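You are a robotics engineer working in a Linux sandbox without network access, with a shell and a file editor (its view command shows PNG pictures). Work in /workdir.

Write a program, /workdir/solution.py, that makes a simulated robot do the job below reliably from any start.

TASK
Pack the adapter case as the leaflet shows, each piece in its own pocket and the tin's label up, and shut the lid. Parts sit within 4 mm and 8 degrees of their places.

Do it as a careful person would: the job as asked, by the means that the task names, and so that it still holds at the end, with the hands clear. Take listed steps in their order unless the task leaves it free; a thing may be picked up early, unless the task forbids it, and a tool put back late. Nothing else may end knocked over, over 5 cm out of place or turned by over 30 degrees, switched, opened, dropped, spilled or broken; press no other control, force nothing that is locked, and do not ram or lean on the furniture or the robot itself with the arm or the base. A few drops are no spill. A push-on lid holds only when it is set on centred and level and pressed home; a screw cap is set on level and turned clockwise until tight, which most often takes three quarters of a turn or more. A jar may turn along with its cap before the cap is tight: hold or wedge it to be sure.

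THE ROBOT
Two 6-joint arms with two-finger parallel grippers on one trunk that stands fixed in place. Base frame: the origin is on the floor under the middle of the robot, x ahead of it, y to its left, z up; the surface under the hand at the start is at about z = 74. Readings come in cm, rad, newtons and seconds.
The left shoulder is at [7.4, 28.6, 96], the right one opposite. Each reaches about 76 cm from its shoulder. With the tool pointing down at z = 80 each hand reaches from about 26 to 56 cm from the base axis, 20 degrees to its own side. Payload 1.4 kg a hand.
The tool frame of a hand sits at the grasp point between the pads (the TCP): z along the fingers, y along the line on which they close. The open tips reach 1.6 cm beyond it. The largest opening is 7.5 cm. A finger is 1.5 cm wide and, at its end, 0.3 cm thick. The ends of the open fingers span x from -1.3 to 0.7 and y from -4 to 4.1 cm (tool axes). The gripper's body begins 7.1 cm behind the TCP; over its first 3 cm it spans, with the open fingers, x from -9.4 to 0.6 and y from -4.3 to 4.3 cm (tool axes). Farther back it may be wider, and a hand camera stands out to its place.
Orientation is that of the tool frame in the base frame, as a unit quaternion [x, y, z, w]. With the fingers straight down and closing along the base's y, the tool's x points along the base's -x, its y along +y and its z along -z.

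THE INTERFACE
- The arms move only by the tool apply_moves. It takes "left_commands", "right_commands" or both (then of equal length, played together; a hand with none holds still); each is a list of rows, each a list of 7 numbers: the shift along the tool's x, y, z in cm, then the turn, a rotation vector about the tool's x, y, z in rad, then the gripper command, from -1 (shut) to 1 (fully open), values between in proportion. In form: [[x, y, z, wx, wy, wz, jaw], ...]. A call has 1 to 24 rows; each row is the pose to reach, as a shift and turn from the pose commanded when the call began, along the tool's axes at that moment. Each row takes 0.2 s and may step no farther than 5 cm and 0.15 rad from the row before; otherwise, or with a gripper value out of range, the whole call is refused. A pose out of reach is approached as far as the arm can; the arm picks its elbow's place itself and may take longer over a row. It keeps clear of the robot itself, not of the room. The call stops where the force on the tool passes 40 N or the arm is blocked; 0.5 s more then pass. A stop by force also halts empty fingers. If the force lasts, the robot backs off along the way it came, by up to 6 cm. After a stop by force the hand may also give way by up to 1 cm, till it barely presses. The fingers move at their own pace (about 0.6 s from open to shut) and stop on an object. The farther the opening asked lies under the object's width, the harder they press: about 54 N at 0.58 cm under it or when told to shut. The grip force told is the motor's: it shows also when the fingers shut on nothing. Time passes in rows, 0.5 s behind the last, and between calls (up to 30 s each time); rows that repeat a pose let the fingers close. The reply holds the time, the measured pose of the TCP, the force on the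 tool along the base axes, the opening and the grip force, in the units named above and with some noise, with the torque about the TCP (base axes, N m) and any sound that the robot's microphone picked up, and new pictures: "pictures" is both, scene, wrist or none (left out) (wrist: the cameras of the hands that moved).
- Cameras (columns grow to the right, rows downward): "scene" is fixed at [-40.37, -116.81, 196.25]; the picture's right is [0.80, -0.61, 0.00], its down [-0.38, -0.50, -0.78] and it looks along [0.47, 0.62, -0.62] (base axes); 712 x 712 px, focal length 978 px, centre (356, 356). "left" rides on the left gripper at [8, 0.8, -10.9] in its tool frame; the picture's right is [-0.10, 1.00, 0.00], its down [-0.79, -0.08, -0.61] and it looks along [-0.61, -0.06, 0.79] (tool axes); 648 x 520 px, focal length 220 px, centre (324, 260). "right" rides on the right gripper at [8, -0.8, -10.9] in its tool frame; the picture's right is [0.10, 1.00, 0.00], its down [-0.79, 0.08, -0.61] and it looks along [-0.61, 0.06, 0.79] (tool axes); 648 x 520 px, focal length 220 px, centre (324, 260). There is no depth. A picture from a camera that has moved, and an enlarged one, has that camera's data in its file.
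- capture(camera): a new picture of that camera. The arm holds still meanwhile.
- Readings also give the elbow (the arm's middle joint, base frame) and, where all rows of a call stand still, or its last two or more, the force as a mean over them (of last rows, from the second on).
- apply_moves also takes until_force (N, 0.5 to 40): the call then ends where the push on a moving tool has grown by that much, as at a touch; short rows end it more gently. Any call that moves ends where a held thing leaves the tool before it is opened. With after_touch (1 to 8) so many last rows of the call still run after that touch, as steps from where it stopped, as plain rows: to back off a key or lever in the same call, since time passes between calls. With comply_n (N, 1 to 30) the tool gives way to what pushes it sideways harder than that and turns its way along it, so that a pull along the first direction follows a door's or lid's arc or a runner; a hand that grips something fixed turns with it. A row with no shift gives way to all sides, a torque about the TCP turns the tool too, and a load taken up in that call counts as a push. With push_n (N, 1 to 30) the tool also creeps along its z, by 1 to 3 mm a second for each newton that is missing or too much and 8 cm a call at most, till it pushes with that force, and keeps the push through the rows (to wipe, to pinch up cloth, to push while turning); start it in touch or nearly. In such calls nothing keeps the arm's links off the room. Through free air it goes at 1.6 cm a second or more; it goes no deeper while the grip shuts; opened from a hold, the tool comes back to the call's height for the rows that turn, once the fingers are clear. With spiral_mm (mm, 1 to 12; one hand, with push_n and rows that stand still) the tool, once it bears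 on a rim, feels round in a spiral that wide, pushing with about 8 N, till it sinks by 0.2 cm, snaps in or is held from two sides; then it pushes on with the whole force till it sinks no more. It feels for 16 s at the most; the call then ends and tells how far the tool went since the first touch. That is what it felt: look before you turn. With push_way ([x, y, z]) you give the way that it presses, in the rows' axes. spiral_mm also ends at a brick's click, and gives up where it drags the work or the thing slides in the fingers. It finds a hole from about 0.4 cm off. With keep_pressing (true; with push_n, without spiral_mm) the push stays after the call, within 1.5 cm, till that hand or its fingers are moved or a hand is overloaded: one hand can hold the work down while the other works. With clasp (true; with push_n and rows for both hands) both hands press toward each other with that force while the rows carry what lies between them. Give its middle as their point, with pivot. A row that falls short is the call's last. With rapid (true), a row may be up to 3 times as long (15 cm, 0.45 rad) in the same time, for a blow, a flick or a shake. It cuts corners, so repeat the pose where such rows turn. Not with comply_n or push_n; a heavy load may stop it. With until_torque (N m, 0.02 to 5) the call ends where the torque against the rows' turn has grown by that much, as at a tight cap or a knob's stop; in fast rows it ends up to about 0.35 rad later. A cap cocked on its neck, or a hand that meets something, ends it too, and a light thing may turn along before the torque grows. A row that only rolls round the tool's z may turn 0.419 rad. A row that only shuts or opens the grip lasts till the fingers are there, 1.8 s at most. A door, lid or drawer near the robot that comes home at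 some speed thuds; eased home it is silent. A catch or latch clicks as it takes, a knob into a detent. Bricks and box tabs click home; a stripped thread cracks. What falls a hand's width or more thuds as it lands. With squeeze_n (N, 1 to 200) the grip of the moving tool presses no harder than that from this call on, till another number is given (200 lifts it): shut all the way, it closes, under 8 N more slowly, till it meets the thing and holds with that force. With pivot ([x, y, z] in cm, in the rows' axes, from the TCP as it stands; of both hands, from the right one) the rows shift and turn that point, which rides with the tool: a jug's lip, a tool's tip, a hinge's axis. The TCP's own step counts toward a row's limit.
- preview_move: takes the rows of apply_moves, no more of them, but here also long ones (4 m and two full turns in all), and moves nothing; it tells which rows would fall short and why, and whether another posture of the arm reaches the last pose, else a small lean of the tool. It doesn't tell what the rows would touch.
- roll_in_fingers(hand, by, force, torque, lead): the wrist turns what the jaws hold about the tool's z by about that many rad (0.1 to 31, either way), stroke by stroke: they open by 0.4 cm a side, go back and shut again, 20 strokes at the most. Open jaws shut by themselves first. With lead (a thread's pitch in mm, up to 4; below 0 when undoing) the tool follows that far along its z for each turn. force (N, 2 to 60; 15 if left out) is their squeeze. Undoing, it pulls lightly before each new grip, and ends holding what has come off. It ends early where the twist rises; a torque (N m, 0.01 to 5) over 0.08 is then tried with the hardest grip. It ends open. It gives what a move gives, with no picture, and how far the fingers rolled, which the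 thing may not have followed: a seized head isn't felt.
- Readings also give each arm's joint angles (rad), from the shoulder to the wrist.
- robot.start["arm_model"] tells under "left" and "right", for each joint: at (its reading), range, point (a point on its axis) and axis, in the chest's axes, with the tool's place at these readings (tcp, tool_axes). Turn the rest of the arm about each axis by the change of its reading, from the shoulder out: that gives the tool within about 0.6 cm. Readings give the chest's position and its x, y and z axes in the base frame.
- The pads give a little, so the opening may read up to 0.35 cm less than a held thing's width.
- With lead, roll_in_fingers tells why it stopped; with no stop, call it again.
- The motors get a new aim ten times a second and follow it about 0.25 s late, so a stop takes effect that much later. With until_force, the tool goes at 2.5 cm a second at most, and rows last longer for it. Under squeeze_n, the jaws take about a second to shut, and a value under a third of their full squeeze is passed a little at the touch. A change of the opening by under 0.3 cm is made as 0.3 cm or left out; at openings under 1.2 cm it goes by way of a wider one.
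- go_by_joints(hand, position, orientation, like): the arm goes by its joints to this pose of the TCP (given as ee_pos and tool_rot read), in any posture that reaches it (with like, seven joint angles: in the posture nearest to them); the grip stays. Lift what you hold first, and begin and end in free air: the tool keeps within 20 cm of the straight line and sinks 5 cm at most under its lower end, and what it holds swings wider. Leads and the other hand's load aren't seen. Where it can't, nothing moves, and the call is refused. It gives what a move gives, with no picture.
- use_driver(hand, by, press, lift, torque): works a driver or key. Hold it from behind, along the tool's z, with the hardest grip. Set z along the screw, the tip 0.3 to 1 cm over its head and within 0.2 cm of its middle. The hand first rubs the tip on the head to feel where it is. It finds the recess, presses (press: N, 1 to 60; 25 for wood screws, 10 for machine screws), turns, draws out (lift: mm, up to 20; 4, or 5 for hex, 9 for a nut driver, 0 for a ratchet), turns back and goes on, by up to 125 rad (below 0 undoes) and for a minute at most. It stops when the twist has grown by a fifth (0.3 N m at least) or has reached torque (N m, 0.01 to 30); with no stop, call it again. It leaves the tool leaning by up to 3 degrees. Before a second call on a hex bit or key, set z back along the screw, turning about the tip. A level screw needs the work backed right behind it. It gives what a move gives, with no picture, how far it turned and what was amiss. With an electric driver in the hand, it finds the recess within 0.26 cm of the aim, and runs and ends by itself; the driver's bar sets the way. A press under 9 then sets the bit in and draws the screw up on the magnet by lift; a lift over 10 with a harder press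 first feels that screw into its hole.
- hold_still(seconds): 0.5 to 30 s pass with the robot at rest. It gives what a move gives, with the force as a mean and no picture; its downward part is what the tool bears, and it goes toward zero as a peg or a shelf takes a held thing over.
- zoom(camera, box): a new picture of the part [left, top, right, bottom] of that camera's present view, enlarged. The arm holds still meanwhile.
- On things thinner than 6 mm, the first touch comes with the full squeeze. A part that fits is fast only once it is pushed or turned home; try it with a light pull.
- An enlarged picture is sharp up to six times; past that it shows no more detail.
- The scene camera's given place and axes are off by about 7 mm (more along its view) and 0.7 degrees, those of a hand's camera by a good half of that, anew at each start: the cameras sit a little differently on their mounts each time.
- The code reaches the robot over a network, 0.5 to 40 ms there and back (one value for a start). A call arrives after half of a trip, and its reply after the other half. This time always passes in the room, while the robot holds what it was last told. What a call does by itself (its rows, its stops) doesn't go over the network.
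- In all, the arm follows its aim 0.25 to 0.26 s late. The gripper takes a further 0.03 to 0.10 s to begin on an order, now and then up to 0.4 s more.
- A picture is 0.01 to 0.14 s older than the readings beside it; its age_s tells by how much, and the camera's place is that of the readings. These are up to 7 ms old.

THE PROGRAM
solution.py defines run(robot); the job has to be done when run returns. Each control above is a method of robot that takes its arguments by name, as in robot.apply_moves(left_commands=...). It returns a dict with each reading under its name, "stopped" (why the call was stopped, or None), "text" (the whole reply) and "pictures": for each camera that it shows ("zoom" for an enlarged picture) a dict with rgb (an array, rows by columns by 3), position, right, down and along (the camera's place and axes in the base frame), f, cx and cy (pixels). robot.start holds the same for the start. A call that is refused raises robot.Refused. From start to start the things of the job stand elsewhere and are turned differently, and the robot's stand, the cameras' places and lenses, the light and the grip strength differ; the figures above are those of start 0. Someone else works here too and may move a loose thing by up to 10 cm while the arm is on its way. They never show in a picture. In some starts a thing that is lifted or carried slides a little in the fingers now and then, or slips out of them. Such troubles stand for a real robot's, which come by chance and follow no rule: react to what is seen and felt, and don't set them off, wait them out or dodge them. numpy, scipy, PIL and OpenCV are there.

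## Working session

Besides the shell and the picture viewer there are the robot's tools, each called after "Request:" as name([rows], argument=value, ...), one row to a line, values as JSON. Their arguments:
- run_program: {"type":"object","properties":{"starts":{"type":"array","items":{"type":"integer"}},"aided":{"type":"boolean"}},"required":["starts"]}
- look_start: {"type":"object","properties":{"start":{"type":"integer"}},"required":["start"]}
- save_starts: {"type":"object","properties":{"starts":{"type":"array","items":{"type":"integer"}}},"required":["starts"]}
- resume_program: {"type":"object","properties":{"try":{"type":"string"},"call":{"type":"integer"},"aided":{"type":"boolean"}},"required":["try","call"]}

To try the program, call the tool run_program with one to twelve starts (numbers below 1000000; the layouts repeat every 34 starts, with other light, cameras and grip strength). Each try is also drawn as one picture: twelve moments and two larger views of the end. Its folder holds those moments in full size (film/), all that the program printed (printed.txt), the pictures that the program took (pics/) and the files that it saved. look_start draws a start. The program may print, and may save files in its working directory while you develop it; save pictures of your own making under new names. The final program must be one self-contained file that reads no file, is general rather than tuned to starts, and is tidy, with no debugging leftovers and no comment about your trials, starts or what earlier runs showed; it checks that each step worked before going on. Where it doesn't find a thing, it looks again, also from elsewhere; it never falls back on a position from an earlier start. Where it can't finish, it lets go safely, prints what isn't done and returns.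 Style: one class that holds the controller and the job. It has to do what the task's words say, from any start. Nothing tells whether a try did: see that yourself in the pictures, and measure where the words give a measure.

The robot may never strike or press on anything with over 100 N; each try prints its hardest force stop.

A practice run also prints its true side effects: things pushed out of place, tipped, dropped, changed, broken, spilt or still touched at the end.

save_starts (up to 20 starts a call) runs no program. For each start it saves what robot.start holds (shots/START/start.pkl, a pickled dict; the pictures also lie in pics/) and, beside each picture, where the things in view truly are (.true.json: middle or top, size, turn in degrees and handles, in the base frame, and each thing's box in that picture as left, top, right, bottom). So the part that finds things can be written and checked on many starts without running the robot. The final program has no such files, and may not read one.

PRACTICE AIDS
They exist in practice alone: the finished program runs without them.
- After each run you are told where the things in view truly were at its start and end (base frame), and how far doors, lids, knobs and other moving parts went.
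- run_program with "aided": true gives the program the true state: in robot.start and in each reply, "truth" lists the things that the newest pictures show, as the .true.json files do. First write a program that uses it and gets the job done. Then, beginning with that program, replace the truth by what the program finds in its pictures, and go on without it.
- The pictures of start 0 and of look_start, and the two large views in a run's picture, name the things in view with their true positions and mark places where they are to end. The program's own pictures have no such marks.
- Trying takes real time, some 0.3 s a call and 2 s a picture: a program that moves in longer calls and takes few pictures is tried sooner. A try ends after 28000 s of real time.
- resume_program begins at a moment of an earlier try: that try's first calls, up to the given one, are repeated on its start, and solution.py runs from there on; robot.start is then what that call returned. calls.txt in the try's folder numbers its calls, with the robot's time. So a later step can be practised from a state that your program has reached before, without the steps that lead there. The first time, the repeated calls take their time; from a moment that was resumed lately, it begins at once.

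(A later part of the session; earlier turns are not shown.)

```bash
cd /workdir/dev; wc -l src/*; cat src/a_head.py src/b_init.py src/c_move.py
```

```text
  277 src/a_head.py
   98 src/b_init.py
  179 src/c_move.py
  147 src/d_see.py
  117 src/e_case.py
  148 src/f_pieces.py
  130 src/g_survey.py
  152 src/h_plan.py
  326 src/i_act.py
   71 src/j_job.py
    4 src/z_tail.py
 1649 total
"""Pack the adapter case as its leaflet shows and shut the lid.

Lengths are in cm and poses are 4x4 matrices. The arms' readings are off by degrees, so the
errors of joints and camera mounts are learnt from views of the case, and each grasp and each
insertion is steered by what the hand's own camera sees.
"""
from copy import copy
from heapq import heappop, heappush
from itertools import chain, islice, product
from operator import attrgetter
from types import SimpleNamespace as Record

import cv2
import numpy as np
from numpy.linalg import inv, norm
from scipy.ndimage import map_coordinates
from scipy.optimize import least_squares
from scipy.spatial.transform import Rotation

TABLE = 74.0
JOINT_LOW = np.array([-2.52, -0.60, 0.50, -1.47, 0.10, -2.00])
JOINT_HIGH = np.array([2.95, 2.00, 2.98, 1.47, 3.04, 2.00])
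MAX_OPENING = 7.5
FINGERTIP = 1.6
SQUEEZE = 30.0
TILTS = np.radians([0, 8, -8, 15, -15, 22, -22, 29, -29, 35, 40, 44, 48, 51, 54])
LYING_TILTS = np.radians([-40, -43, -46, -52, -60, -75, -90, -105, 57, 60, 64, 75, 90, 105, 120, 130])
STANDING_TILTS = np.radians([-32, 53])
SPINS = np.radians(np.arange(0, 360, 7.5))
STAND_OFF = 3.2
HOVER = 0.55
WIDE_CIRCLES, NARROW_CIRCLES = 0.6, 0.3
LIKELY, SURE = 0.33, 0.45  # shares of a piece's outline that agree with a picture

# The case's frame: origin in the middle of its underside, y toward the hinge.
FOAM, RIM, CHAMFER = 2.3, 2.6, 0.18
CASE_BOX = ((-11.5, -7.5, 0.0), (11.5, 7.5, RIM - 0.2))
CASE_ROOM = ((-11.5, -7.5, -1.0), (11.5, 7.5, 12.0))
GYRATION = 8.0  # the radius at which the bench's friction acts on the case
INNER_WALLS = (11.06, 7.07)
HINGE = (0.0, 7.55, 2.6)
LID_BOX = ((-11.5, -15.2, 0.0), (11.5, 0.0, 3.7))
LID_HOLLOW = ((-10.6, -14.8, -9.0), (10.6, -0.6, 2.5))
LID_OPEN, LID_UPRIGHT = np.radians([105, 76])
POCKETS = np.array([  # x, y, radius, height of the floor
    (-6.8, 3.0, 3.05, 1.05), (-6.8, -3.7, 2.55, 1.05),
    (-1.2, 3.6, 1.04, 0.9), (1.9, 3.6, 1.19, 0.9), (5.3, 3.6, 1.34, 0.9), (8.9, 3.6, 1.49, 0.9),
    (-1.4, -3.6, 0.735, 0.9), (1.8, -3.6, 0.735, 0.9), (7.4, -3.4, 2.655, 1.05)])
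DOT_ROW, DOT_RADIUS = 1.2, 0.465
LEAFLET_BOX = ((-21.0, 0.0, 0.0), (21.0, 5.0, 29.7))
LEAFLET_LEAN = np.radians(27)
CELL = 0.4
BENCH = np.stack(np.meshgrid(np.arange(4, 108, CELL), np.arange(-62, 66, CELL), [TABLE], indexing='ij'), -1)[:, :, 0]
MAT_COLOUR = np.array([0.46, 0.65, 0.50])
SHELF_BOX = ((-9.0, -45.5, 80.0), (15.2, 45.5, 86.7))
UPPER_ARM_BOX = ((-6.5, -6.5, -8.0), (6.5, 6.5, 26.0))
DRAWS = np.random.default_rng(0).normal(size=(500, 6))


def mirrored(upper):
    return upper + [(radius, -z) for radius, z in upper[::-1]]


def tube(radius, bore, top, chamfer):
    return mirrored([(radius, top - 0.085), (radius - 0.08, top), (bore + chamfer, top), (bore, top - chamfer)])


def hub(radius, top):
    return [(radius, top - 0.11), (radius - 0.095, top), (radius - 0.6, top), (radius - 0.6, top - 0.5),
            (0.9, top - 0.5), (0.9, -top), (radius - 0.05, -top), (radius, 0.05 - top)]


ADAPTER = mirrored([(1.1, 0.35), (0.89, 0.5), (0.6, 0.5), (0.7, 0.7), (0.7, 1.96), (0.62, 2.1), (0.24, 2.1)])
TIN = [(2.6, 0.4), (2.6, 1.18), (2.5, 1.3), (2.3, 1.3), (0, 1.3), (0, -1.3), (2.48, -1.3), (2.55, -1.22), (2.55, 0.4)]
# In the leaflet's order: name, colour, pocket, radius and height above the middle where it is gripped,
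# and the section (radius, height above the middle) that it is turned to.
PIECES = (
    ('large ring', 'white', 0, 3.0, 0.72, tube(3.0, 2.3, 1.1, 0.1)),
    ('small ring', 'white', 1, 2.5, 0.72, tube(2.5, 1.8, 1.1, 0.1)),
    ('large hub', 'dark', 0, 2.25, 1.1, hub(2.235, 2.1)),
    ('small hub', 'dark', 1, 1.75, 1.0, hub(1.725, 1.9)),
    ('red sleeve', 'red', 2, 1.0, 0.6, tube(1.0, 0.7, 1.6, 0.05)),
    ('yellow sleeve', 'yellow', 3, 1.15, 0.6, tube(1.15, 0.85, 1.6, 0.05)),
    ('purple sleeve', 'purple', 4, 1.3, 0.6, tube(1.3, 1.0, 1.6, 0.05)),
    ('blue sleeve', 'blue', 5, 1.45, 0.6, tube(1.45, 1.15, 1.6, 0.05)),
    ('first adapter', 'brass', 6, 0.7, 1.7, ADAPTER),
    ('second adapter', 'brass', 7, 0.7, 1.7, ADAPTER),
    ('tin', 'orange', 8, 2.6, 0.6, TIN))
by_score = attrgetter('score')


def turn(axis, angle):
    """Rotation(s) about the x, y or z axis (0, 1, 2)."""
    angle = np.asarray(angle, float)
    pose = np.zeros(angle.shape + (4, 4)) + np.eye(4)
    i, j = (axis + 1) % 3, (axis + 2) % 3
    pose[..., i, i] = pose[..., j, j] = np.cos(angle)
    pose[..., j, i], pose[..., i, j] = np.sin(angle), -np.sin(angle)
    return pose


def shift(*offset):
    """Translation(s), given as x, y, z or as one array."""
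    offset = np.asarray(offset[0] if len(offset) == 1 else offset, float)
    pose = np.zeros(offset.shape[:-1] + (4, 4)) + np.eye(4)
    pose[..., :3, 3] = offset
    return pose


def to_pose(vector):
    """The pose(s) of a shift and a rotation vector."""
    pose = shift(vector[..., :3])
    pose[..., :3, :3] = Rotation.from_rotvec(vector[..., 3:]).as_matrix()
    return pose


def to_vector(pose):
    """The shift and the rotation vector of pose(s)."""
    return np.concatenate([pose[..., :3, 3], Rotation.from_matrix(pose[..., :3, :3]).as_rotvec()], -1)


def apply(pose, points):
    return np.asarray(points) @ np.swapaxes(pose[..., :3, :3], -1, -2) + pose[..., None, :3, 3]


def unit(vectors):
    return vectors / (norm(vectors, axis=-1, keepdims=True) + 1e-12)


def circle(count):
    """Unit vectors evenly round the z axis."""
    angle = np.linspace(0, 2 * np.pi, count, endpoint=False)
    return np.c_[np.cos(angle), np.sin(angle), 0 * angle]


def corners(low, high):
    return np.array(np.meshgrid(*zip(low, high))).reshape(3, -1).T


def gap_beyond(excess):
    """Signed distance from a solid, given by how much points exceed each of its bounds."""
    return norm(np.maximum(excess, 0), axis=-1) + np.minimum(excess.max(-1), 0)


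def box_gap(points, pose, low, high):
    local = apply(inv(pose), points)
    return gap_beyond(np.maximum(low - local, local - high))


def piece_gap(points, pose, piece):
    x, y, z = np.moveaxis(apply(inv(pose), points), -1, 0)
    return gap_beyond(np.stack([np.hypot(x, y) - piece.girth, abs(z) - piece.half], -1))


def rims(piece, margin=0.0):
    """Points round both ends of the cylinder that encloses a piece."""
    return np.vstack([circle(14) * (piece.girth + margin) + [0, 0, end * (piece.half + margin)] for end in (-1, 1)])


def within_section(points, section):
    """Whether points lie in the solid that is turned to this section."""
    radius, z = norm(points[..., :2], axis=-1)[..., None], points[..., 2:]
    (r0, z0), (r1, z1) = section.T, np.roll(section, 1, 0).T
    return (((z0 > z) != (z1 > z)) & (radius < r0 + (r1 - r0) * (z - z0) / (z1 - z0 + 1e-12))).sum(-1) % 2 == 1


def arm_frames(side, q):
    """Frames of upper arm, forearm, wrist and tool; side is 1 for right and -1 for left."""
    upper = shift(6, -30 * side, 96) @ turn(2, side * q[..., 0]) @ shift(2, 0, 0) @ turn(1, q[..., 1])
    fore = upper @ shift(0, 0, 26.4) @ turn(1, q[..., 2])
    wrist = fore @ shift(-6, 0, 24.5) @ turn(1, q[..., 3]) @ shift(0, 0, 7.4)
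    hand = wrist @ turn(0, side * (q[..., 4] - np.pi / 2)) @ turn(2, side * q[..., 5])
    return upper, fore, wrist, hand @ shift(4.4, 0, 16.63)


def arm_angles(side, tool):
    """Joint angles for tool pose(s); out of reach, the elbow's comes out beyond its limit."""
    x, y, z = np.moveaxis((tool @ [-4.4, 0, -16.63, 1])[..., :3] - [6, -30 * side, 96], -1, 0)
    heading = np.arctan2(y, x)
    local = turn(2, -heading) @ tool
    pitch = np.arctan2(local[..., 0, 2], local[..., 2, 2]) % (2 * np.pi)
    out, up = np.hypot(x, y) - 2 - 7.4 * np.sin(pitch), z - 7.4 * np.cos(pitch)
    first, second = 26.4, np.hypot(6, 24.5)
    bend = np.arccos(np.clip((out**2 + up**2 - first**2 - second**2) / (2 * first * second), -1, 1))
    shoulder = np.arctan2(out, up) - np.arctan2(second * np.sin(bend), first + second * np.cos(bend))
    elbow = bend + np.arctan2(6, 24.5)
    return np.stack([side * heading, shoulder, elbow, pitch - shoulder - elbow,
                     np.pi / 2 - side * np.arcsin(np.clip(local[..., 1, 2], -1, 1)),
                     side * np.arctan2(local[..., 1, 0], local[..., 1, 1])], -1)


def within_limits(q):
    return ((q > JOINT_LOW) & (q < JOINT_HIGH)).all(-1)


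def pointing_down(yaw, tilt):
    """Tool orientation(s): fingers down, leaning toward the heading yaw by tilt."""
    return turn(2, yaw) @ turn(1, np.pi - np.asarray(tilt))


def hand_balls(side, opening):
    """Balls (x, y, z, radius) in the tool's frame that stand for fingers, body and camera."""
    balls = []
    for z, back, thick in ((1.4, -0.7, 0.34), (0.8, -1.2, 0.42), (0.1, -1.9, 0.55), (-0.7, -2.6, 0.7),
                           (-1.7, -3.6, 1.0), (-3.0, -5.4, 1.6), (-4.9, -9.4, 2.4)):
        count = int((0.65 - back) / max(thick, 0.7)) + 1
        for x in np.linspace(0.65 - thick / 2, back + thick / 2, count):
            balls += [(x, sign * (opening + thick) / 2, z, thick / 2) for sign in (-1, 1)]
    balls += [(x, y, -7, 1.2) for x in np.linspace(-8.4, -0.4, 5) for y in (-3.3, -1.1, 1.1, 3.3)]
    balls += [(-4.4, 0, z, 3.1) for z in (-10, -13, -16, -19)]
    balls += [(x, -0.5 * side, -11, 0.7) for x in (0, 1.5, 3, 4.5, 6)]
    return np.array(balls + [(-8, 0, -9, 1.7), (8, -0.8 * side, -10.9, 1.8)])


def ramp(value, low, high):
    """0 at low and 1 at high, linear between."""
    return np.clip((value - low) / (high - low), 0, 1)


def colour_maps(rgb):
    """For each colour of the job, how well each pixel fits it (0 to 1); and some plain contrasts."""
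    hue, saturation, value = cv2.split(cv2.cvtColor(rgb, cv2.COLOR_RGB2HSV))
    red, green, blue = cv2.split(rgb)

    def tone(middle, width, strong):
        off = abs((hue - middle + 180) % 360 - 180)
        return ramp(off, width + 8, width) * ramp(saturation, strong - 0.1, strong) * ramp(value, 0.08, 0.16)

    return {'green': tone(133, 32, 0.18) * ramp(value, 0.17, 0.25), 'red': tone(0, 12, 0.5),
            'orange': tone(25, 9, 0.45), 'yellow': tone(50, 12, 0.5), 'purple': tone(283, 24, 0.3),
            'blue': tone(208, 16, 0.5), 'brass': tone(45, 24, 0.22) * ramp(saturation, 0.8, 0.68),
            'dark': ramp(value, 0.42, 0.3) * ramp(value * saturation, 0.13, 0.08),
            'white': ramp(value, 0.4, 0.5) * ramp(green / (red + 0.01), 1.2, 1.08) * ramp(saturation, 0.3, 0.2),
            'yellowness': np.minimum(red, green) - blue, 'blueness': blue - red, 'brightness': value}


def edge_field(rgb):
    """The direction of the edge at each pixel, as a complex number of twice its angle and of size up to 1."""
    slope = sum((cv2.Sobel(plane, -1, 1, 0) + 1j * cv2.Sobel(plane, -1, 0, 1))**2 for plane in cv2.split(np.sqrt(rgb + 0.02)))
    return -slope / (abs(slope) + 0.012)


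def sample(image, pixels):
    return map_coordinates(image, [pixels[..., 1], pixels[..., 0]], order=1, prefilter=False)


def edge(contrast, points, outward, tangent=None):
    """Points of an outline, across which the map called contrast falls outward (None: any change counts)."""
    outward = np.broadcast_to(outward, points.shape)
    tangent = np.cross([0, 0, 1], outward) if tangent is None else np.broadcast_to(tangent, points.shape)
    return Record(contrast=contrast, points=points, outward=outward, tangent=tangent)


def joined(edges):
    return [np.vstack([getattr(part, key) for part in edges]) for key in ('points', 'outward', 'tangent')]


def slide(plan, pattern, reach, yaws):
    """Where on a plan of the bench a pattern, a function of its own x and y, fits best: score and pose."""
    half = int(reach / CELL)
    grid = BENCH[:2 * half + 1, :2 * half + 1] - BENCH[half, half]
    best = Record(score=-np.inf)
    for yaw in yaws:
        weights = pattern(apply(turn(2, -yaw), grid)[..., :2]).astype(np.float32)
        scores = cv2.matchTemplate(plan, weights, cv2.TM_CCORR) / weights.clip(0).sum()
        i, j = np.unravel_index(scores.argmax(), scores.shape)
        if scores[i, j] > best.score:
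            best = Record(score=scores[i, j], pose=shift(BENCH[i + half, j + half]) @ turn(2, yaw))
    return best


def frame_along(axis, toward):
    """Rotation(s) with z along axis and x as near as can be to toward."""
    y = unit(np.cross(axis, toward))
    return np.stack([np.cross(y, axis), y, np.broadcast_to(axis, y.shape)], -1)


class Packer:
    """Controls the two arms and does the job."""

    def __init__(self, robot):
        self.robot = robot
        self.arms = []
        for index, (name, side) in enumerate((('left', -1), ('right', 1))):
            tool = self.read_tool(robot.start, name)
            q = arm_angles(side, tool)
            self.arms.append(Record(
                name=name, side=side, aim=tool, q=q, lag=np.zeros(6), home=q, home_point=tool[:3, 3],
                opening=robot.start[name + '_opening'], jaw=1.0, held=None, gain=1.0, case_views=0, tried=[],
                mount=inv(tool) @ self.read_camera(robot.start['pictures'][name]),
                errors=slice(4 + 15 * index, 19 + 15 * index)))
        # The estimate: the case's x, y, z and yaw; then for each arm the errors of its joints,
        # of the tool's place in the starting posture, and of the camera's mount.
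        self.estimate = np.r_[45, 0, TABLE, 0, np.zeros(30)]
        arm_spread = [0.015] * 3 + [0.04] * 3 + [0.4] * 3 + [0.35] * 3 + [0.007] * 3
        self.covariance = np.diag(np.r_[30, 30, 0.1, 3, arm_spread, arm_spread] ** 2)
        self.case_known = False
        self.lid_angle = LID_OPEN
        self.clicked = False
        self.leaflet = None
        self.pieces = []
        for name, colour, pocket, radius, waist, section in PIECES:
            girth, half = np.max(section, 0)
            self.pieces.append(Record(name=name, colour=colour, pocket=pocket, radius=radius, waist=waist, girth=girth,
                                      half=half, section=np.array(section), safe_lean=0.5 * np.arctan2(radius, half),
                                      pose=None, seat=None, last_seen=None))

    # ---- What is known of the robot and the bench ----

    @staticmethod
    def read_tool(reply, name):
        pose = shift(reply[name + '_ee_pos'])
        pose[:3, :3] = Rotation.from_quat(reply[name + '_tool_rot']).as_matrix()
        return pose

    @staticmethod
    def read_camera(picture):
        pose = shift(picture['position'])
        axes = np.c_[picture['right'], picture['down'], picture['along']]
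        pose[:3, :3] = Rotation.from_matrix(axes).as_matrix()
        return pose

    def errors(self, arm, estimate=None):
        """How far the arm's joints, its base and its camera's mount are off."""
        joints, point, mount = np.split((self.estimate if estimate is None else estimate)[arm.errors], [6, 9])
        return joints, arm.home_point + point - arm_frames(arm.side, arm.home + joints)[-1][:3, 3], mount

    def frames(self, arm, q, estimate=None):
        """The true frames of the arm's links when its joints read q."""
        joints, base, _ = self.errors(arm, estimate)
        return [shift(base) @ frame for frame in arm_frames(arm.side, q + joints)]

    def solve(self, arm, tool):
        """The joint readings at which the tool truly has the given pose(s)."""
        joints, base, _ = self.errors(arm)
        return arm_angles(arm.side, shift(-base) @ tool) - joints

    def tool(self, arm):
        return self.frames(arm, arm.q)[-1]

    def mount(self, arm, estimate=None):
        """The camera's pose in the tool's frame."""
        return arm.mount @ to_pose(self.errors(arm, estimate)[2])

    def camera(self, view, estimate=None):
        return self.frames(view.arm, view.q, estimate)[-1] @ self.mount(view.arm, estimate)

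    def case(self, estimate=None):
        estimate = self.estimate if estimate is None else estimate
        return shift(estimate[:3]) @ turn(2, estimate[3])

    def lid(self, angle=None):
        return self.case() @ shift(HINGE) @ turn(0, -(self.lid_angle if angle is None else angle))

    def place_of(self, piece):
        """The pose of a piece that lies on the bench or in the case, else None."""
        return piece.pose if piece.seat is None else self.case() @ piece.seat

    def in_case(self, pose):
        return box_gap(pose[None, :3, 3], self.case(), *CASE_ROOM)[0] < 0

    def supposing(self, **state):
        """A twin for planning, in which some of what is known is replaced."""
        twin = copy(self)
        vars(twin).update(state)
        return twin

    def learn(self, misfit):
        """Blend a measurement, given as its misfit in standard deviations, into the estimate."""
        root = np.linalg.cholesky(self.covariance)
        result = least_squares(lambda step: np.r_[misfit(self.estimate + root @ step), step],
                               np.zeros(len(root)), method='lm')
        return (self.estimate + root @ result.x, root @ inv(result.jac.T @ result.jac) @ root.T,
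                2 * result.cost)

    # ---- Keeping clear ----

    def balls(self, arm, q, opening, load=None):
        """Centres and radii of balls that cover the arm at joint angles q, and a load in its hand."""
        upper, fore, wrist, tool = self.frames(arm, q)
        hand = hand_balls(arm.side, opening)
        if load:
            hand = np.vstack([hand, np.pad(apply(load.pose, rims(load.piece)), ((0, 0), (0, 1)))])
        parts = ((tool, hand), (upper, np.array([(0, 0, z, 4.0) for z in (12, 19, 26)])),
                 (fore, np.array([(-6, 0, z, 3.3) for z in (6, 10, 14, 18, 21)])),
                 (wrist, np.array([(0, 0, -7.4, 4), (0, 0, -4, 3.7), (-3.5, 0, 0, 3.3), (-6, 0, 0, 3.3)])))
        return (np.concatenate([apply(frame, part[:, :3]) for frame, part in parts], -2),
                np.concatenate([part[:, 3] for _, part in parts]))

    def clearance(self, arm, q, opening, skip=None, load=None, lid=True, alone=False, surfaces=True):
        """For each row of joint angles, the room to spare between the arm and all known things.

        Left out on request: the piece skip, the lid, the other arm (alone), and how close the very
        tips of the fingers come to bench and case, short of touching them (surfaces).
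        """
        points, radii = self.balls(arm, q, opening, load)
        gap = points[..., 2] - TABLE
        if self.case_known:
            gap = np.minimum(gap, box_gap(points, self.case(), *CASE_BOX))
        if not surfaces:
            gap += 2 * (gap > radii + 0.05) * (radii < 0.3)
        gap = np.minimum(gap, box_gap(points, np.eye(4), *SHELF_BOX) - 1.8)
        hand = radii < 3.2
        gap[..., hand] = np.minimum(gap[..., hand], box_gap(points[..., hand, :], self.frames(arm, q)[0], *UPPER_ARM_BOX))
        if self.leaflet is not None:
            gap = np.minimum(gap, box_gap(points, self.leaflet, *LEAFLET_BOX) - 1)
        if self.case_known and lid:
            gap = np.minimum(gap, self.lid_gap(points, self.lid()))
        low = points[..., 2] - radii < TABLE + 8
        near, nearest = points[low], gap[low]
        for piece in self.pieces:
            pose = self.place_of(piece)
            if piece is not skip and pose is not None:
                doubt = 0.3 if piece.seat is None else 0
                nearest = np.minimum(nearest, piece_gap(near, pose, piece) - doubt)
        gap[low] = nearest
        room = (gap - radii - np.where(radii < 0.4, 0.1, 0.5)).min(-1)
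        if alone:
            return room
        other = self.other(arm)
        centres, sizes = self.balls(other, other.q, other.opening)
        large, mine = sizes > 1.5, radii > 1.1
        apart = norm(points[..., mine, None, :] - centres[large], axis=-1) - sizes[large] - radii[mine, None]
        return np.minimum(room, apart.min((-1, -2)) - 3)

    @staticmethod
    def lid_gap(points, lid):
        return np.minimum(box_gap(points, lid, *LID_BOX),
                          box_gap(points, lid, (-7.8, -15.6, -1.3), (7.8, -15.0, 1.2)))

    def other(self, arm):
        return self.arms[arm is self.arms[0]]

    def route(self, arm, goal):
        """The shortest free path found to the joint angles goal, as a list of joint angles, or None."""
        ends = np.array([arm.q, goal])
        tools = self.frames(arm, ends)[-1]
        opening = arm.opening if arm.held else (arm.jaw + 1) / 2 * MAX_OPENING
        room = self.clearance(arm, ends, opening, load=arm.held)

        def spare(q, growth):
            """The room beyond what is wanted, which grows with the distance from the ends."""
            wanted = (room - 0.25 + growth * self.stretch(arm, q[:, None], ends)).min(1).clip(max=1.5)
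            return self.clearance(arm, q, opening, load=arm.held) - wanted

        lifted = [shift(0, 0, up) @ tools @ shift(0, 0, -back) for up in (2, 4, 7, 11, 16, 21) for back in (0, 5, 11)]
        high = [(heading, shoulder, 1.55 - shoulder, 1.35, np.pi / 2, ends[:, 5].mean())
                for heading in np.linspace(*ends[:, 0], 5) for shoulder in (0.1, 0.6)]
        for count, growth in ((0, 0.15), (60, 0.15), (250, 0.04)):
            scattered = ends[:, None] + DRAWS[:count] * np.geomspace(0.03, 0.4, count)[:, None] * [0.7, 1, 1, 1, 1, 1]
            nodes = np.vstack([self.solve(arm, np.vstack(lifted)), high, *scattered])
            nodes = np.vstack([ends, nodes[within_limits(nodes) & (spare(nodes, growth) > 0)]])
            lengths = self.stretch(arm, nodes[:, None], nodes)
            queue, waiting = [(0, 0, [0, 0])], set(range(len(nodes)))
            while queue:
                _, cost, path = heappop(queue)
                last, node = path[-2:]
                if node not in waiting:
                    continue
                leg = np.linspace(nodes[last], nodes[node], int(lengths[last, node] / 1.5) + 3)
                if spare(leg[1::5], growth).min() < 0 or spare(leg, growth).min() < 0:
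                    continue
                if node == 1:
                    return nodes[path[1:]]
                waiting.remove(node)
                for other in waiting:
                    total = cost + lengths[node, other] + 2
                    heappush(queue, (total + 1.5 * lengths[other, 1], total, path + [other]))
        return None

    @staticmethod
    def stretch(arm, q, other_q):
        """About how far (cm) parts of the hand move between two sets of joint angles."""
        apart = arm_frames(arm.side, q)[-1] - arm_frames(arm.side, other_q)[-1]
        return norm(apart[..., :3, 3], axis=-1) + 14 * norm(q - other_q, axis=-1)

    # ---- Moving ----

    def send(self, arm, poses, **options):
        """Command these poses as the rows of one call. False if the call was stopped or fell short."""
        rows = [[*map(float, row), arm.jaw] for row in to_vector(inv(arm.aim) @ np.array(poses))]
        reply = self.robot.apply_moves(**{arm.name + '_commands': rows}, **options)
        arm.q = arm_angles(arm.side, self.read_tool(reply, arm.name))
        arm.opening = reply[arm.name + '_opening']
        self.clicked |= 'click' in reply['text']
        lost = arm.held and arm.opening < 2 * arm.held.piece.radius - 0.7
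        if lost:
            arm.held.piece.last_seen, arm.held = self.tool(arm)[:3, 3], None
        if reply['stopped'] or 'out of reach' in reply['text']:
            arm.aim = arm_frames(arm.side, arm.q + arm.lag)[-1]
            return False
        arm.aim = poses[-1]
        arm.lag = arm_angles(arm.side, arm.aim) - arm.q
        return not lost

    def follow(self, arm, path, step=4.0, **options):
        """Pass through the joint angles of path, easing in and out, at most step cm a row."""
        aim = arm_angles(arm.side, arm.aim)
        path = np.vstack([aim, path[1:] + np.clip(aim - path[0], -0.035, 0.035)])
        q = np.vstack([np.linspace(a, b, 40) for a, b in zip(path, path[1:])])
        tools = arm_frames(arm.side, q)[-1]
        moves = to_vector(inv(tools[:-1]) @ tools[1:])
        cost = np.maximum(norm(moves[:, :3], axis=1) / step, norm(moves[:, 3:], axis=1) / 0.12)
        along = np.r_[0, np.cumsum(cost + 1e-9)]
        calls = int(along[-1] / 15) + 1
        time = np.linspace(0, 1, int(1.5 * along[-1] / calls) + 2)[1:]
        for call in range(calls):
            at = (call + time**2 * (3 - 2 * time)) * along[-1] / calls
            rows = np.array([np.interp(at, along, joint) for joint in q.T]).T
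            if not self.send(arm, arm_frames(arm.side, rows)[-1], **options):
                return False
        return True

    def glide(self, arm, pose, step=1.0, **options):
        """A short, straight move of the tool."""
        goal = np.clip(self.solve(arm, pose), JOINT_LOW - 0.06, JOINT_HIGH + 0.06)
        return self.follow(arm, [arm.q, goal], step, **options)

    def steer(self, arm, pose, tolerance):
        """A glide with corrections for the joints' friction, till the tool is within tolerance sideways."""
        for _ in range(5):
            if not self.glide(arm, pose):
                return False
            if norm((pose - self.tool(arm))[:3, 3] * [1, 1, 0.3]) < tolerance:
                break
        return True

    def wiggle(self, arm, radius, move=(0, 0, 0), sink=0.0):
        """Shift the hand, then sink it, all in dwindling circles: they loosen the joints' friction."""
        time = np.linspace(0, 1, 25)[1:, None]
        circles = np.resize(circle(7), (24, 3)) * radius * np.minimum(8 * time, (1 - time) * 8 / 7)
        return self.send(arm, shift(circles + ramp(time, 0, 0.2) * move + ramp(time, 0.15, 0.65) * [0, 0, -sink]) @ arm.aim)

    def rise(self, arm, height=STAND_OFF):
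        return self.glide(arm, shift(0, 0, height) @ self.tool(arm))

    def travel(self, arm, pose):
        """Take the tool to pose by a free path. False if there is none or the move was stopped."""
        path = self.route(arm, self.solve(arm, pose))
        return path is not None and self.follow(arm, path)

    def set_opening(self, arm, opening, **options):
        arm.jaw = float(np.clip(2 * opening / MAX_OPENING - 1, -1, 1))
        return self.send(arm, [arm.aim], **options)

    def park(self, arm):
        """Fold the arm out to its own side, clear of the bench and of the other arm."""
        pose = shift(26, -44 * arm.side, 100) @ pointing_down(-0.6 * arm.side, 0)
        return norm(self.tool(arm)[:3, 3] - pose[:3, 3]) < 4 or self.travel(arm, pose)

    def engage(self, arm, pose):
        """Take the tool to pose, with the other arm out of the way."""
        return self.park(self.other(arm)) and self.travel(arm, pose)
```

```bash
cd /workdir/dev; cat src/d_see.py src/e_case.py
```

```text
    # ---- Pictures ----

    def shoot(self, arm, boxes):
        """A view made of enlarged parts of the hand camera's picture that lie side by side."""
        pictures = [self.robot.zoom(camera=arm.name, box=[int(edge) for edge in box])['pictures']['zoom']
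                    for box in boxes]
        first = pictures[0]
        arm.q = arm_angles(arm.side, self.read_camera(first) @ inv(arm.mount))
        return self.develop(arm, [picture['rgb'] for picture in pictures], first['f'],
                            np.array([first['cx'], first['cy']]) - 0.5)

    @staticmethod
    def develop(arm, tiles, f, centre):
        """A view of these tiles, with exposure and colour cast evened out by the green mat."""
        tiles = [cv2.GaussianBlur(tile.astype(np.float32) / 255, (0, 0), 0.8) for tile in tiles]
        for left, right in zip(tiles, tiles[1:]):
            right *= np.median((left[:, -1] + 0.01) / (right[:, 0] + 0.01))
        rgb = np.hstack(tiles)
        few = rgb[::4, ::4].reshape(-1, 3)
        mat = few[(few[:, 1] > 1.15 * few[:, 0]) & (few[:, 1] > 1.08 * few[:, 2]) & (few[:, 1] > 0.3)]
        if len(mat) > 0.1 * len(few):
            arm.gain = (MAT_COLOUR / np.median(mat, 0)).astype(np.float32)
        return Record(arm=arm, q=arm.q, opening=arm.opening, f=f, centre=centre, shape=rgb.shape[:2],
                      rgb=rgb, maps=colour_maps(rgb * arm.gain), field=edge_field(rgb))

    def look_wide(self, arm):
        """A view of the upper half of the picture; the gripper fills the lower one."""
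        height, width = self.robot.start['pictures'][arm.name]['rgb'].shape[:2]
        return self.shoot(arm, [(left, 0, left + width // 2, height // 2) for left in (0, width // 2)])

    def look_at(self, arm, point, reach):
        """A view that takes in everything within reach of a point."""
        lens = self.robot.start['pictures'][arm.name]
        size = np.array(lens['rgb'].shape[1::-1])
        x, y, z = apply(inv(self.tool(arm) @ self.mount(arm)), [point])[0]
        z = max(z, 1.0)
        box = size * np.clip(2 * reach * lens['f'] / z / size[1], 1 / 6, 1 / 1.5)
        corner = np.clip(np.array([x, y]) / z * lens['f'] + (lens['cx'], lens['cy']) - box / 2, 0, size - box)
        return self.shoot(arm, [np.r_[corner, corner + box]])

    @staticmethod
    def project(view, pose, points):
        """Pixels of points given in a frame whose pose in the camera's frame is pose."""
        seen = apply(pose, points)
        return seen[..., :2] / np.maximum(seen[..., 2:], 0.5) * view.f + view.centre

    def silhouette(self, view, pose, points):
        """A mask of what the convex solid round these points covers; its part behind the camera is cut off."""
        seen = apply(pose, points)
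        ahead, behind = seen[seen[:, 2] > 1, None], seen[seen[:, 2] <= 1]
        cut = ahead + (behind - ahead) * (1 - ahead[..., 2:]) / (behind - ahead)[..., 2:]
        pixels = self.project(view, np.eye(4), np.concatenate([ahead, cut], 1).reshape(-1, 3))
        mask = np.zeros(view.shape, np.uint8)
        if len(pixels):
            cv2.fillConvexPoly(mask, cv2.convexHull(pixels.astype(np.int32)), 1)
        return mask > 0

    def open_sight(self, view, lid=True, leaflet=True, pieces=()):
        """A mask of the picture: 1 where neither gripper, lid, leaflet nor one of these pieces is in the way."""
        arm = view.arm
        from_tool, from_base = inv(self.mount(arm)), inv(self.camera(view))
        finger = np.array([(x, view.opening / 2 + y, z) for z, back, thick in ((1.7, -0.7, 0.4), (-5, -9.4, 2.6))
                           for x in (0.7, back) for y in (-0.05, thick)])
        solids = [(from_tool, finger), (from_tool, finger * [1, -1, 1]),
                  (from_tool, corners((-9.4, -4.6, -9), (0.8, 4.6, -5)))]
        if lid and self.case_known:
            solids.append((from_base @ self.lid(), corners((-11.7, -15.7, -0.3), (11.7, 0, 3.9))))
        if leaflet and self.leaflet is not None:
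            solids.append((from_base @ self.leaflet, corners((-21, 0, 1), (21, 0.5, 29.7))))
        for piece in pieces:
            held = arm.held and arm.held.piece is piece
            if held or self.place_of(piece) is not None:
                solids.append((from_tool @ arm.held.pose if held else from_base @ self.place_of(piece), rims(piece, 0.15)))
        mask = np.zeros(view.shape, np.float32)
        mask[2:-2, 2:-2] = 1
        for pose, points in solids:
            mask[self.silhouette(view, pose, points)] = 0
        return mask

    def agreement(self, view, poses, edges, sight, blur):
        """For each pose in the camera's frame, how much of the edges runs within blur (cm) of the picture's."""
        points, _, tangent = joined(edges)
        pixels = self.project(view, poses, points)
        along = unit(self.project(view, poses, points + 0.01 * tangent) - pixels) @ [1, 1j]
        size = blur * view.f / norm(poses[0, :3, 3])
        field = [cv2.GaussianBlur(part, (0, 0), size) * sight for part in (view.field.real, view.field.imag)]
        match = sample(field[0], pixels) * (along**2).real + sample(field[1], pixels) * (along**2).imag
        return match.sum(-1) / (sample(sight, pixels).sum(-1) + 0.15 * len(points))

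    def hunt(self, view, guess, outline, spread, sight):
        """The pose within about spread of guess at which an outline agrees best with the picture, with a score."""
        middle, root = np.zeros(6), np.eye(6)
        for blur in (0.14, 0.1, 0.07, 0.05, 0.035, 0.02):
            steps = np.vstack([middle, middle + DRAWS @ root.T])
            poses = guess @ to_pose(steps * spread)
            scores = self.agreement(view, poses, outline(inv(poses[0])[:3, 3]), sight, blur)
            best = np.argsort(0.002 * (steps**2).sum(1) - scores)[:24]
            middle, root = steps[best[:8]].mean(0), np.linalg.cholesky(np.cov(steps[best].T) + 1e-4 * np.eye(6))
        return Record(pose=poses[best[0]], score=scores[best[0]])

    def fit_outline(self, view, guess, outline, widths, spread, sight):
        """Refine guess, a thing's pose in the camera's frame, till its outline lies on the picture's edges.

        outline(eye) lists the edges that show from there, widths are how far (cm) they are sought in
        each round, and spread is how far the guess may be off along and about each axis.
        """
        step, across = np.zeros(6), np.linspace(-1, 1, 25)
        for width in widths:
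            pose = guess @ to_pose(step * spread)
            edges = outline(inv(pose)[:3, 3])
            points, outward, tangent = joined(edges)
            pixels = self.project(view, pose, points)
            normal = unit(self.project(view, pose, points + 0.01 * tangent) - pixels)[:, ::-1] * [1, -1]
            normal *= np.sign(((self.project(view, pose, points + 0.01 * outward) - pixels) * normal).sum(1))[:, None]
            reach = np.maximum(width * view.f / np.maximum(apply(pose, points)[:, 2], 1), 2.5)[:, None]
            probes = pixels[:, None] + (reach * across)[..., None] * normal[:, None]
            half = (np.maximum(reach / 12, 1) * normal)[:, None]
            cuts = np.cumsum([len(part.points) for part in edges])[:-1]
            fall = np.vstack([self.fall(view, part.contrast, inner, outer) for part, inner, outer
                              in zip(edges, np.split(probes - half, cuts), np.split(probes + half, cuts))])
            rows, best = np.arange(len(points)), (fall * (1 - 0.4 * across**2)).argmax(1).clip(1, 23)
            before, peak, after = (fall[rows, best + k] for k in (-1, 0, 1))
            offset = across[best] + np.clip((before - after) / (before - 2 * peak + after - 1e-9) / 2, -1, 1) / 12
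            shown = sample(sight, probes[:, [8, 12, 16]]).min(1) > 0.9
            found = shown & (peak > 0.03) & (abs(offset) < 0.9)
            goal = (pixels + reach * offset[:, None] * normal)[found]

            def miss(step):
                off = self.project(view, guess @ to_pose(step * spread), points[found]) - goal
                return 5 * (off * normal[found]).sum(1) / reach[found, 0]

            def misfit(step):
                off = miss(step)
                return np.r_[0.5 * np.sign(off) * np.sqrt(np.log1p(off**2)), step]

            result = least_squares(misfit, step, method='lm', xtol=1e-4, ftol=1e-4)
            step = result.x
        matched = (abs(miss(step)) < 1.8).sum()
        return Record(pose=guess @ to_pose(step * spread), matched=matched, share=matched / max(shown.sum(), 1),
                      covariance=inv(result.jac.T @ result.jac) * np.outer(spread, spread))

    @staticmethod
    def fall(view, contrast, inner, outer):
        if contrast is None:
            return norm([sample(plane, inner) - sample(plane, outer) for plane in cv2.split(view.rgb)], axis=0)
        return sample(view.maps[contrast], inner) - sample(view.maps[contrast], outer)

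    # ---- Finding the case, and learning the robot's errors from it ----

    def empty_pockets(self):
        filled = {piece.pocket for piece in self.pieces if piece.seat is not None}
        return [pocket for index, pocket in enumerate(POCKETS) if index not in filled]

    def case_outline(self, eye):
        """The edges of the yellow floors, the coloured dots and the blue walls, seen from eye."""
        edges = []
        for x, y, radius, floor in self.empty_pockets():
            out = circle(int(16 + 10 * radius))
            rims = ((floor, radius), (FOAM - CHAMFER, radius), (FOAM, radius + CHAMFER))
            for z, size in rims:
                points, shown = [x, y, z] + size * out, np.ones(len(out), bool)
                for other_z, other_size in rims:
                    if other_z != z:
                        crossing = points + (eye - points) * (other_z - z) / (eye[2] - z)
                        shown &= norm(crossing[:, :2] - [x, y], axis=1) < other_size - 0.1 * (floor in (z, other_z))
                edges.append(edge('yellowness', points[shown], out[shown]))
        for x in POCKETS[2:6, 0]:
            edges.append(edge('brightness', [x, DOT_ROW, FOAM] + DOT_RADIUS * circle(20), circle(20)))
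        for out in circle(4).round():
            along, distance = np.cross([0, 0, 1], out), abs(out[:2]) @ INNER_WALLS
            extent = abs(along[:2]) @ INNER_WALLS - 1
            points = out * distance + np.outer(np.arange(-extent, extent, 0.5), along)
            if abs(eye @ out - distance) > 0.5:
                edges.append(edge('blueness', points + [0, 0, FOAM if eye @ out < distance else RIM], -out))
        return edges

    def flatten(self, view, colours, height, lid):
        """The view's colour maps as a plan of the bench at this height; 0 where nothing shows."""
        pixels = self.project(view, inv(self.camera(view)), BENCH + [0, 0, height])
        sight = self.open_sight(view, lid)
        return cv2.GaussianBlur(np.dstack([sample(view.maps[name] * sight, pixels) for name in colours]), (0, 0), 1)

    def spot_case(self, view):
        """The case's rough pose in a view, with a score."""
        def pattern(local):
            beyond = (abs(local) - INNER_WALLS).max(-1)
            weights = np.zeros(beyond.shape + (4,))
            weights[beyond < 1.8] = 0, -0.6, 0, 0.2
            weights[beyond < 0.6] = -1, 0, 1.5, -0.3
            weights[beyond < 0] = -0.7, 0.6, -0.5, -1
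            for pockets, weight in ((POCKETS, 0), (self.empty_pockets(), (2, 0, -1, -1))):
                for pocket in pockets:
                    weights[norm(local - pocket[:2], axis=-1) < pocket[2]] = weight
            return weights

        yaws = self.estimate[3] + np.radians(np.arange(-40, 41, 5) if self.case_known else np.arange(0, 360, 6))
        return slide(self.flatten(view, ('yellow', 'dark', 'blue', 'green'), FOAM, False), pattern, 14.5, yaws)

    def sight_case(self, view):
        """The case's pose in the camera's frame, or None. What is seen goes into the estimate."""
        from_base, widths = inv(self.camera(view)), (1.6, 1.2, 0.9, 0.6, 0.35, 0.2, 0.12)
        if view.arm.case_views >= 2:
            sight = self.open_sight(view, pieces=self.pieces)
            for offset in (np.zeros(3), *1.3 * circle(6)):
                fit = self.fit_outline(view, from_base @ shift(offset) @ self.case(), self.case_outline, widths[2:],
                                       np.array([0.8, 0.8, 0.4, 0.012, 0.012, 0.05]), sight)
                if fit.matched >= (35 if offset.any() else 12) and fit.share > 0.65 + 3.5 / fit.matched:
                    return self.note_case(view, fit)
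        spot = self.spot_case(view)
        if spot.score > 0.22:
            sight = self.open_sight(view, lid=False, pieces=[view.arm.held.piece] if view.arm.held else [])
            fit = self.fit_outline(view, from_base @ spot.pose, self.case_outline, widths, np.array([2, 2, 2, 0.07, 0.07, 0.1]), sight)
            if fit.matched >= 90 and fit.share > 0.65:
                return self.note_case(view, fit)
        return None

    def note_case(self, view, fit):
        """Learn from a fit of the case and give its pose. If it is far from the estimate, the case was moved."""
        wrist = (inv(self.mount(view.arm) @ fit.pose) @ [0, 0, -16, 1])[:3]
        play = np.diag([0.12] * 3 + [0.005] * 3)
        play[:3, 3:] = np.cross(wrist, play[3:, 3:]).T
        weight = inv(np.linalg.cholesky(fit.covariance + play @ play.T))

        def misfit(estimate):
            return weight @ to_vector(inv(self.camera(view, estimate) @ fit.pose) @ self.case(estimate))

        outcome = self.learn(misfit) if self.case_known else None
        if outcome is None or outcome[2] > 45:
            seen, free = self.camera(view) @ fit.pose, [0, 1, 3]
            self.estimate[free] = seen[0, 3], seen[1, 3], np.arctan2(seen[1, 0], seen[0, 0])
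            self.covariance[free, :] = self.covariance[:, free] = 0
            self.covariance[free, free] = 100, 100, 1
            outcome = self.learn(misfit)
        self.estimate, self.covariance, _ = outcome
        self.case_known = True
        view.arm.case_views += 1
        return fit.pose

    def sight_fingertips(self, views):
        """Learn how the camera sits on the hand from where the tips show in views with one opening."""
        view, arm = views[0], views[0].arm
        brightest = np.max([other.maps['brightness'] for other in views], 0)
        tips = np.array([(0.7, sign * (view.opening / 2 + 0.15), FINGERTIP - 0.3) for sign in (-1, 1)])
        _, blobs = cv2.connectedComponents((brightest < 0.36).astype(np.uint8))
        seen = []
        for column, _ in self.project(view, inv(arm.mount), tips):
            rows, columns = np.nonzero(np.isin(blobs, blobs[-1, blobs[-1] > 0]))
            near = abs(columns - column) < 0.14 * view.f
            if not near.any():
                return
            top = near & (rows < rows[near].min() + 4)
            seen.append((columns[top].mean(), rows[near].min() - 0.5))
        estimate, covariance, misfit = self.learn(
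            lambda estimate: (self.project(view, inv(self.mount(arm, estimate)), tips) - seen).ravel() / 0.7)
        if misfit < 40:
            self.estimate, self.covariance = estimate, covariance

    def sight_lid(self, view):
        """Note the angle at which the lid covers the most blue and the least of mat and foam. Past upright it falls open."""
        weights = (view.maps['blue'] - view.maps['green'] - 0.5 * view.maps['dark']) * self.open_sight(view, lid=False)
        angles = np.radians(np.arange(106))
        scores = [weights[self.silhouette(view, lid, corners(*LID_BOX))].sum() for lid in inv(self.camera(view)) @ self.lid(angles)]
        angle = angles[np.argmax(scores)]
        self.lid_angle = LID_OPEN if angle > np.pi / 2 else angle
```

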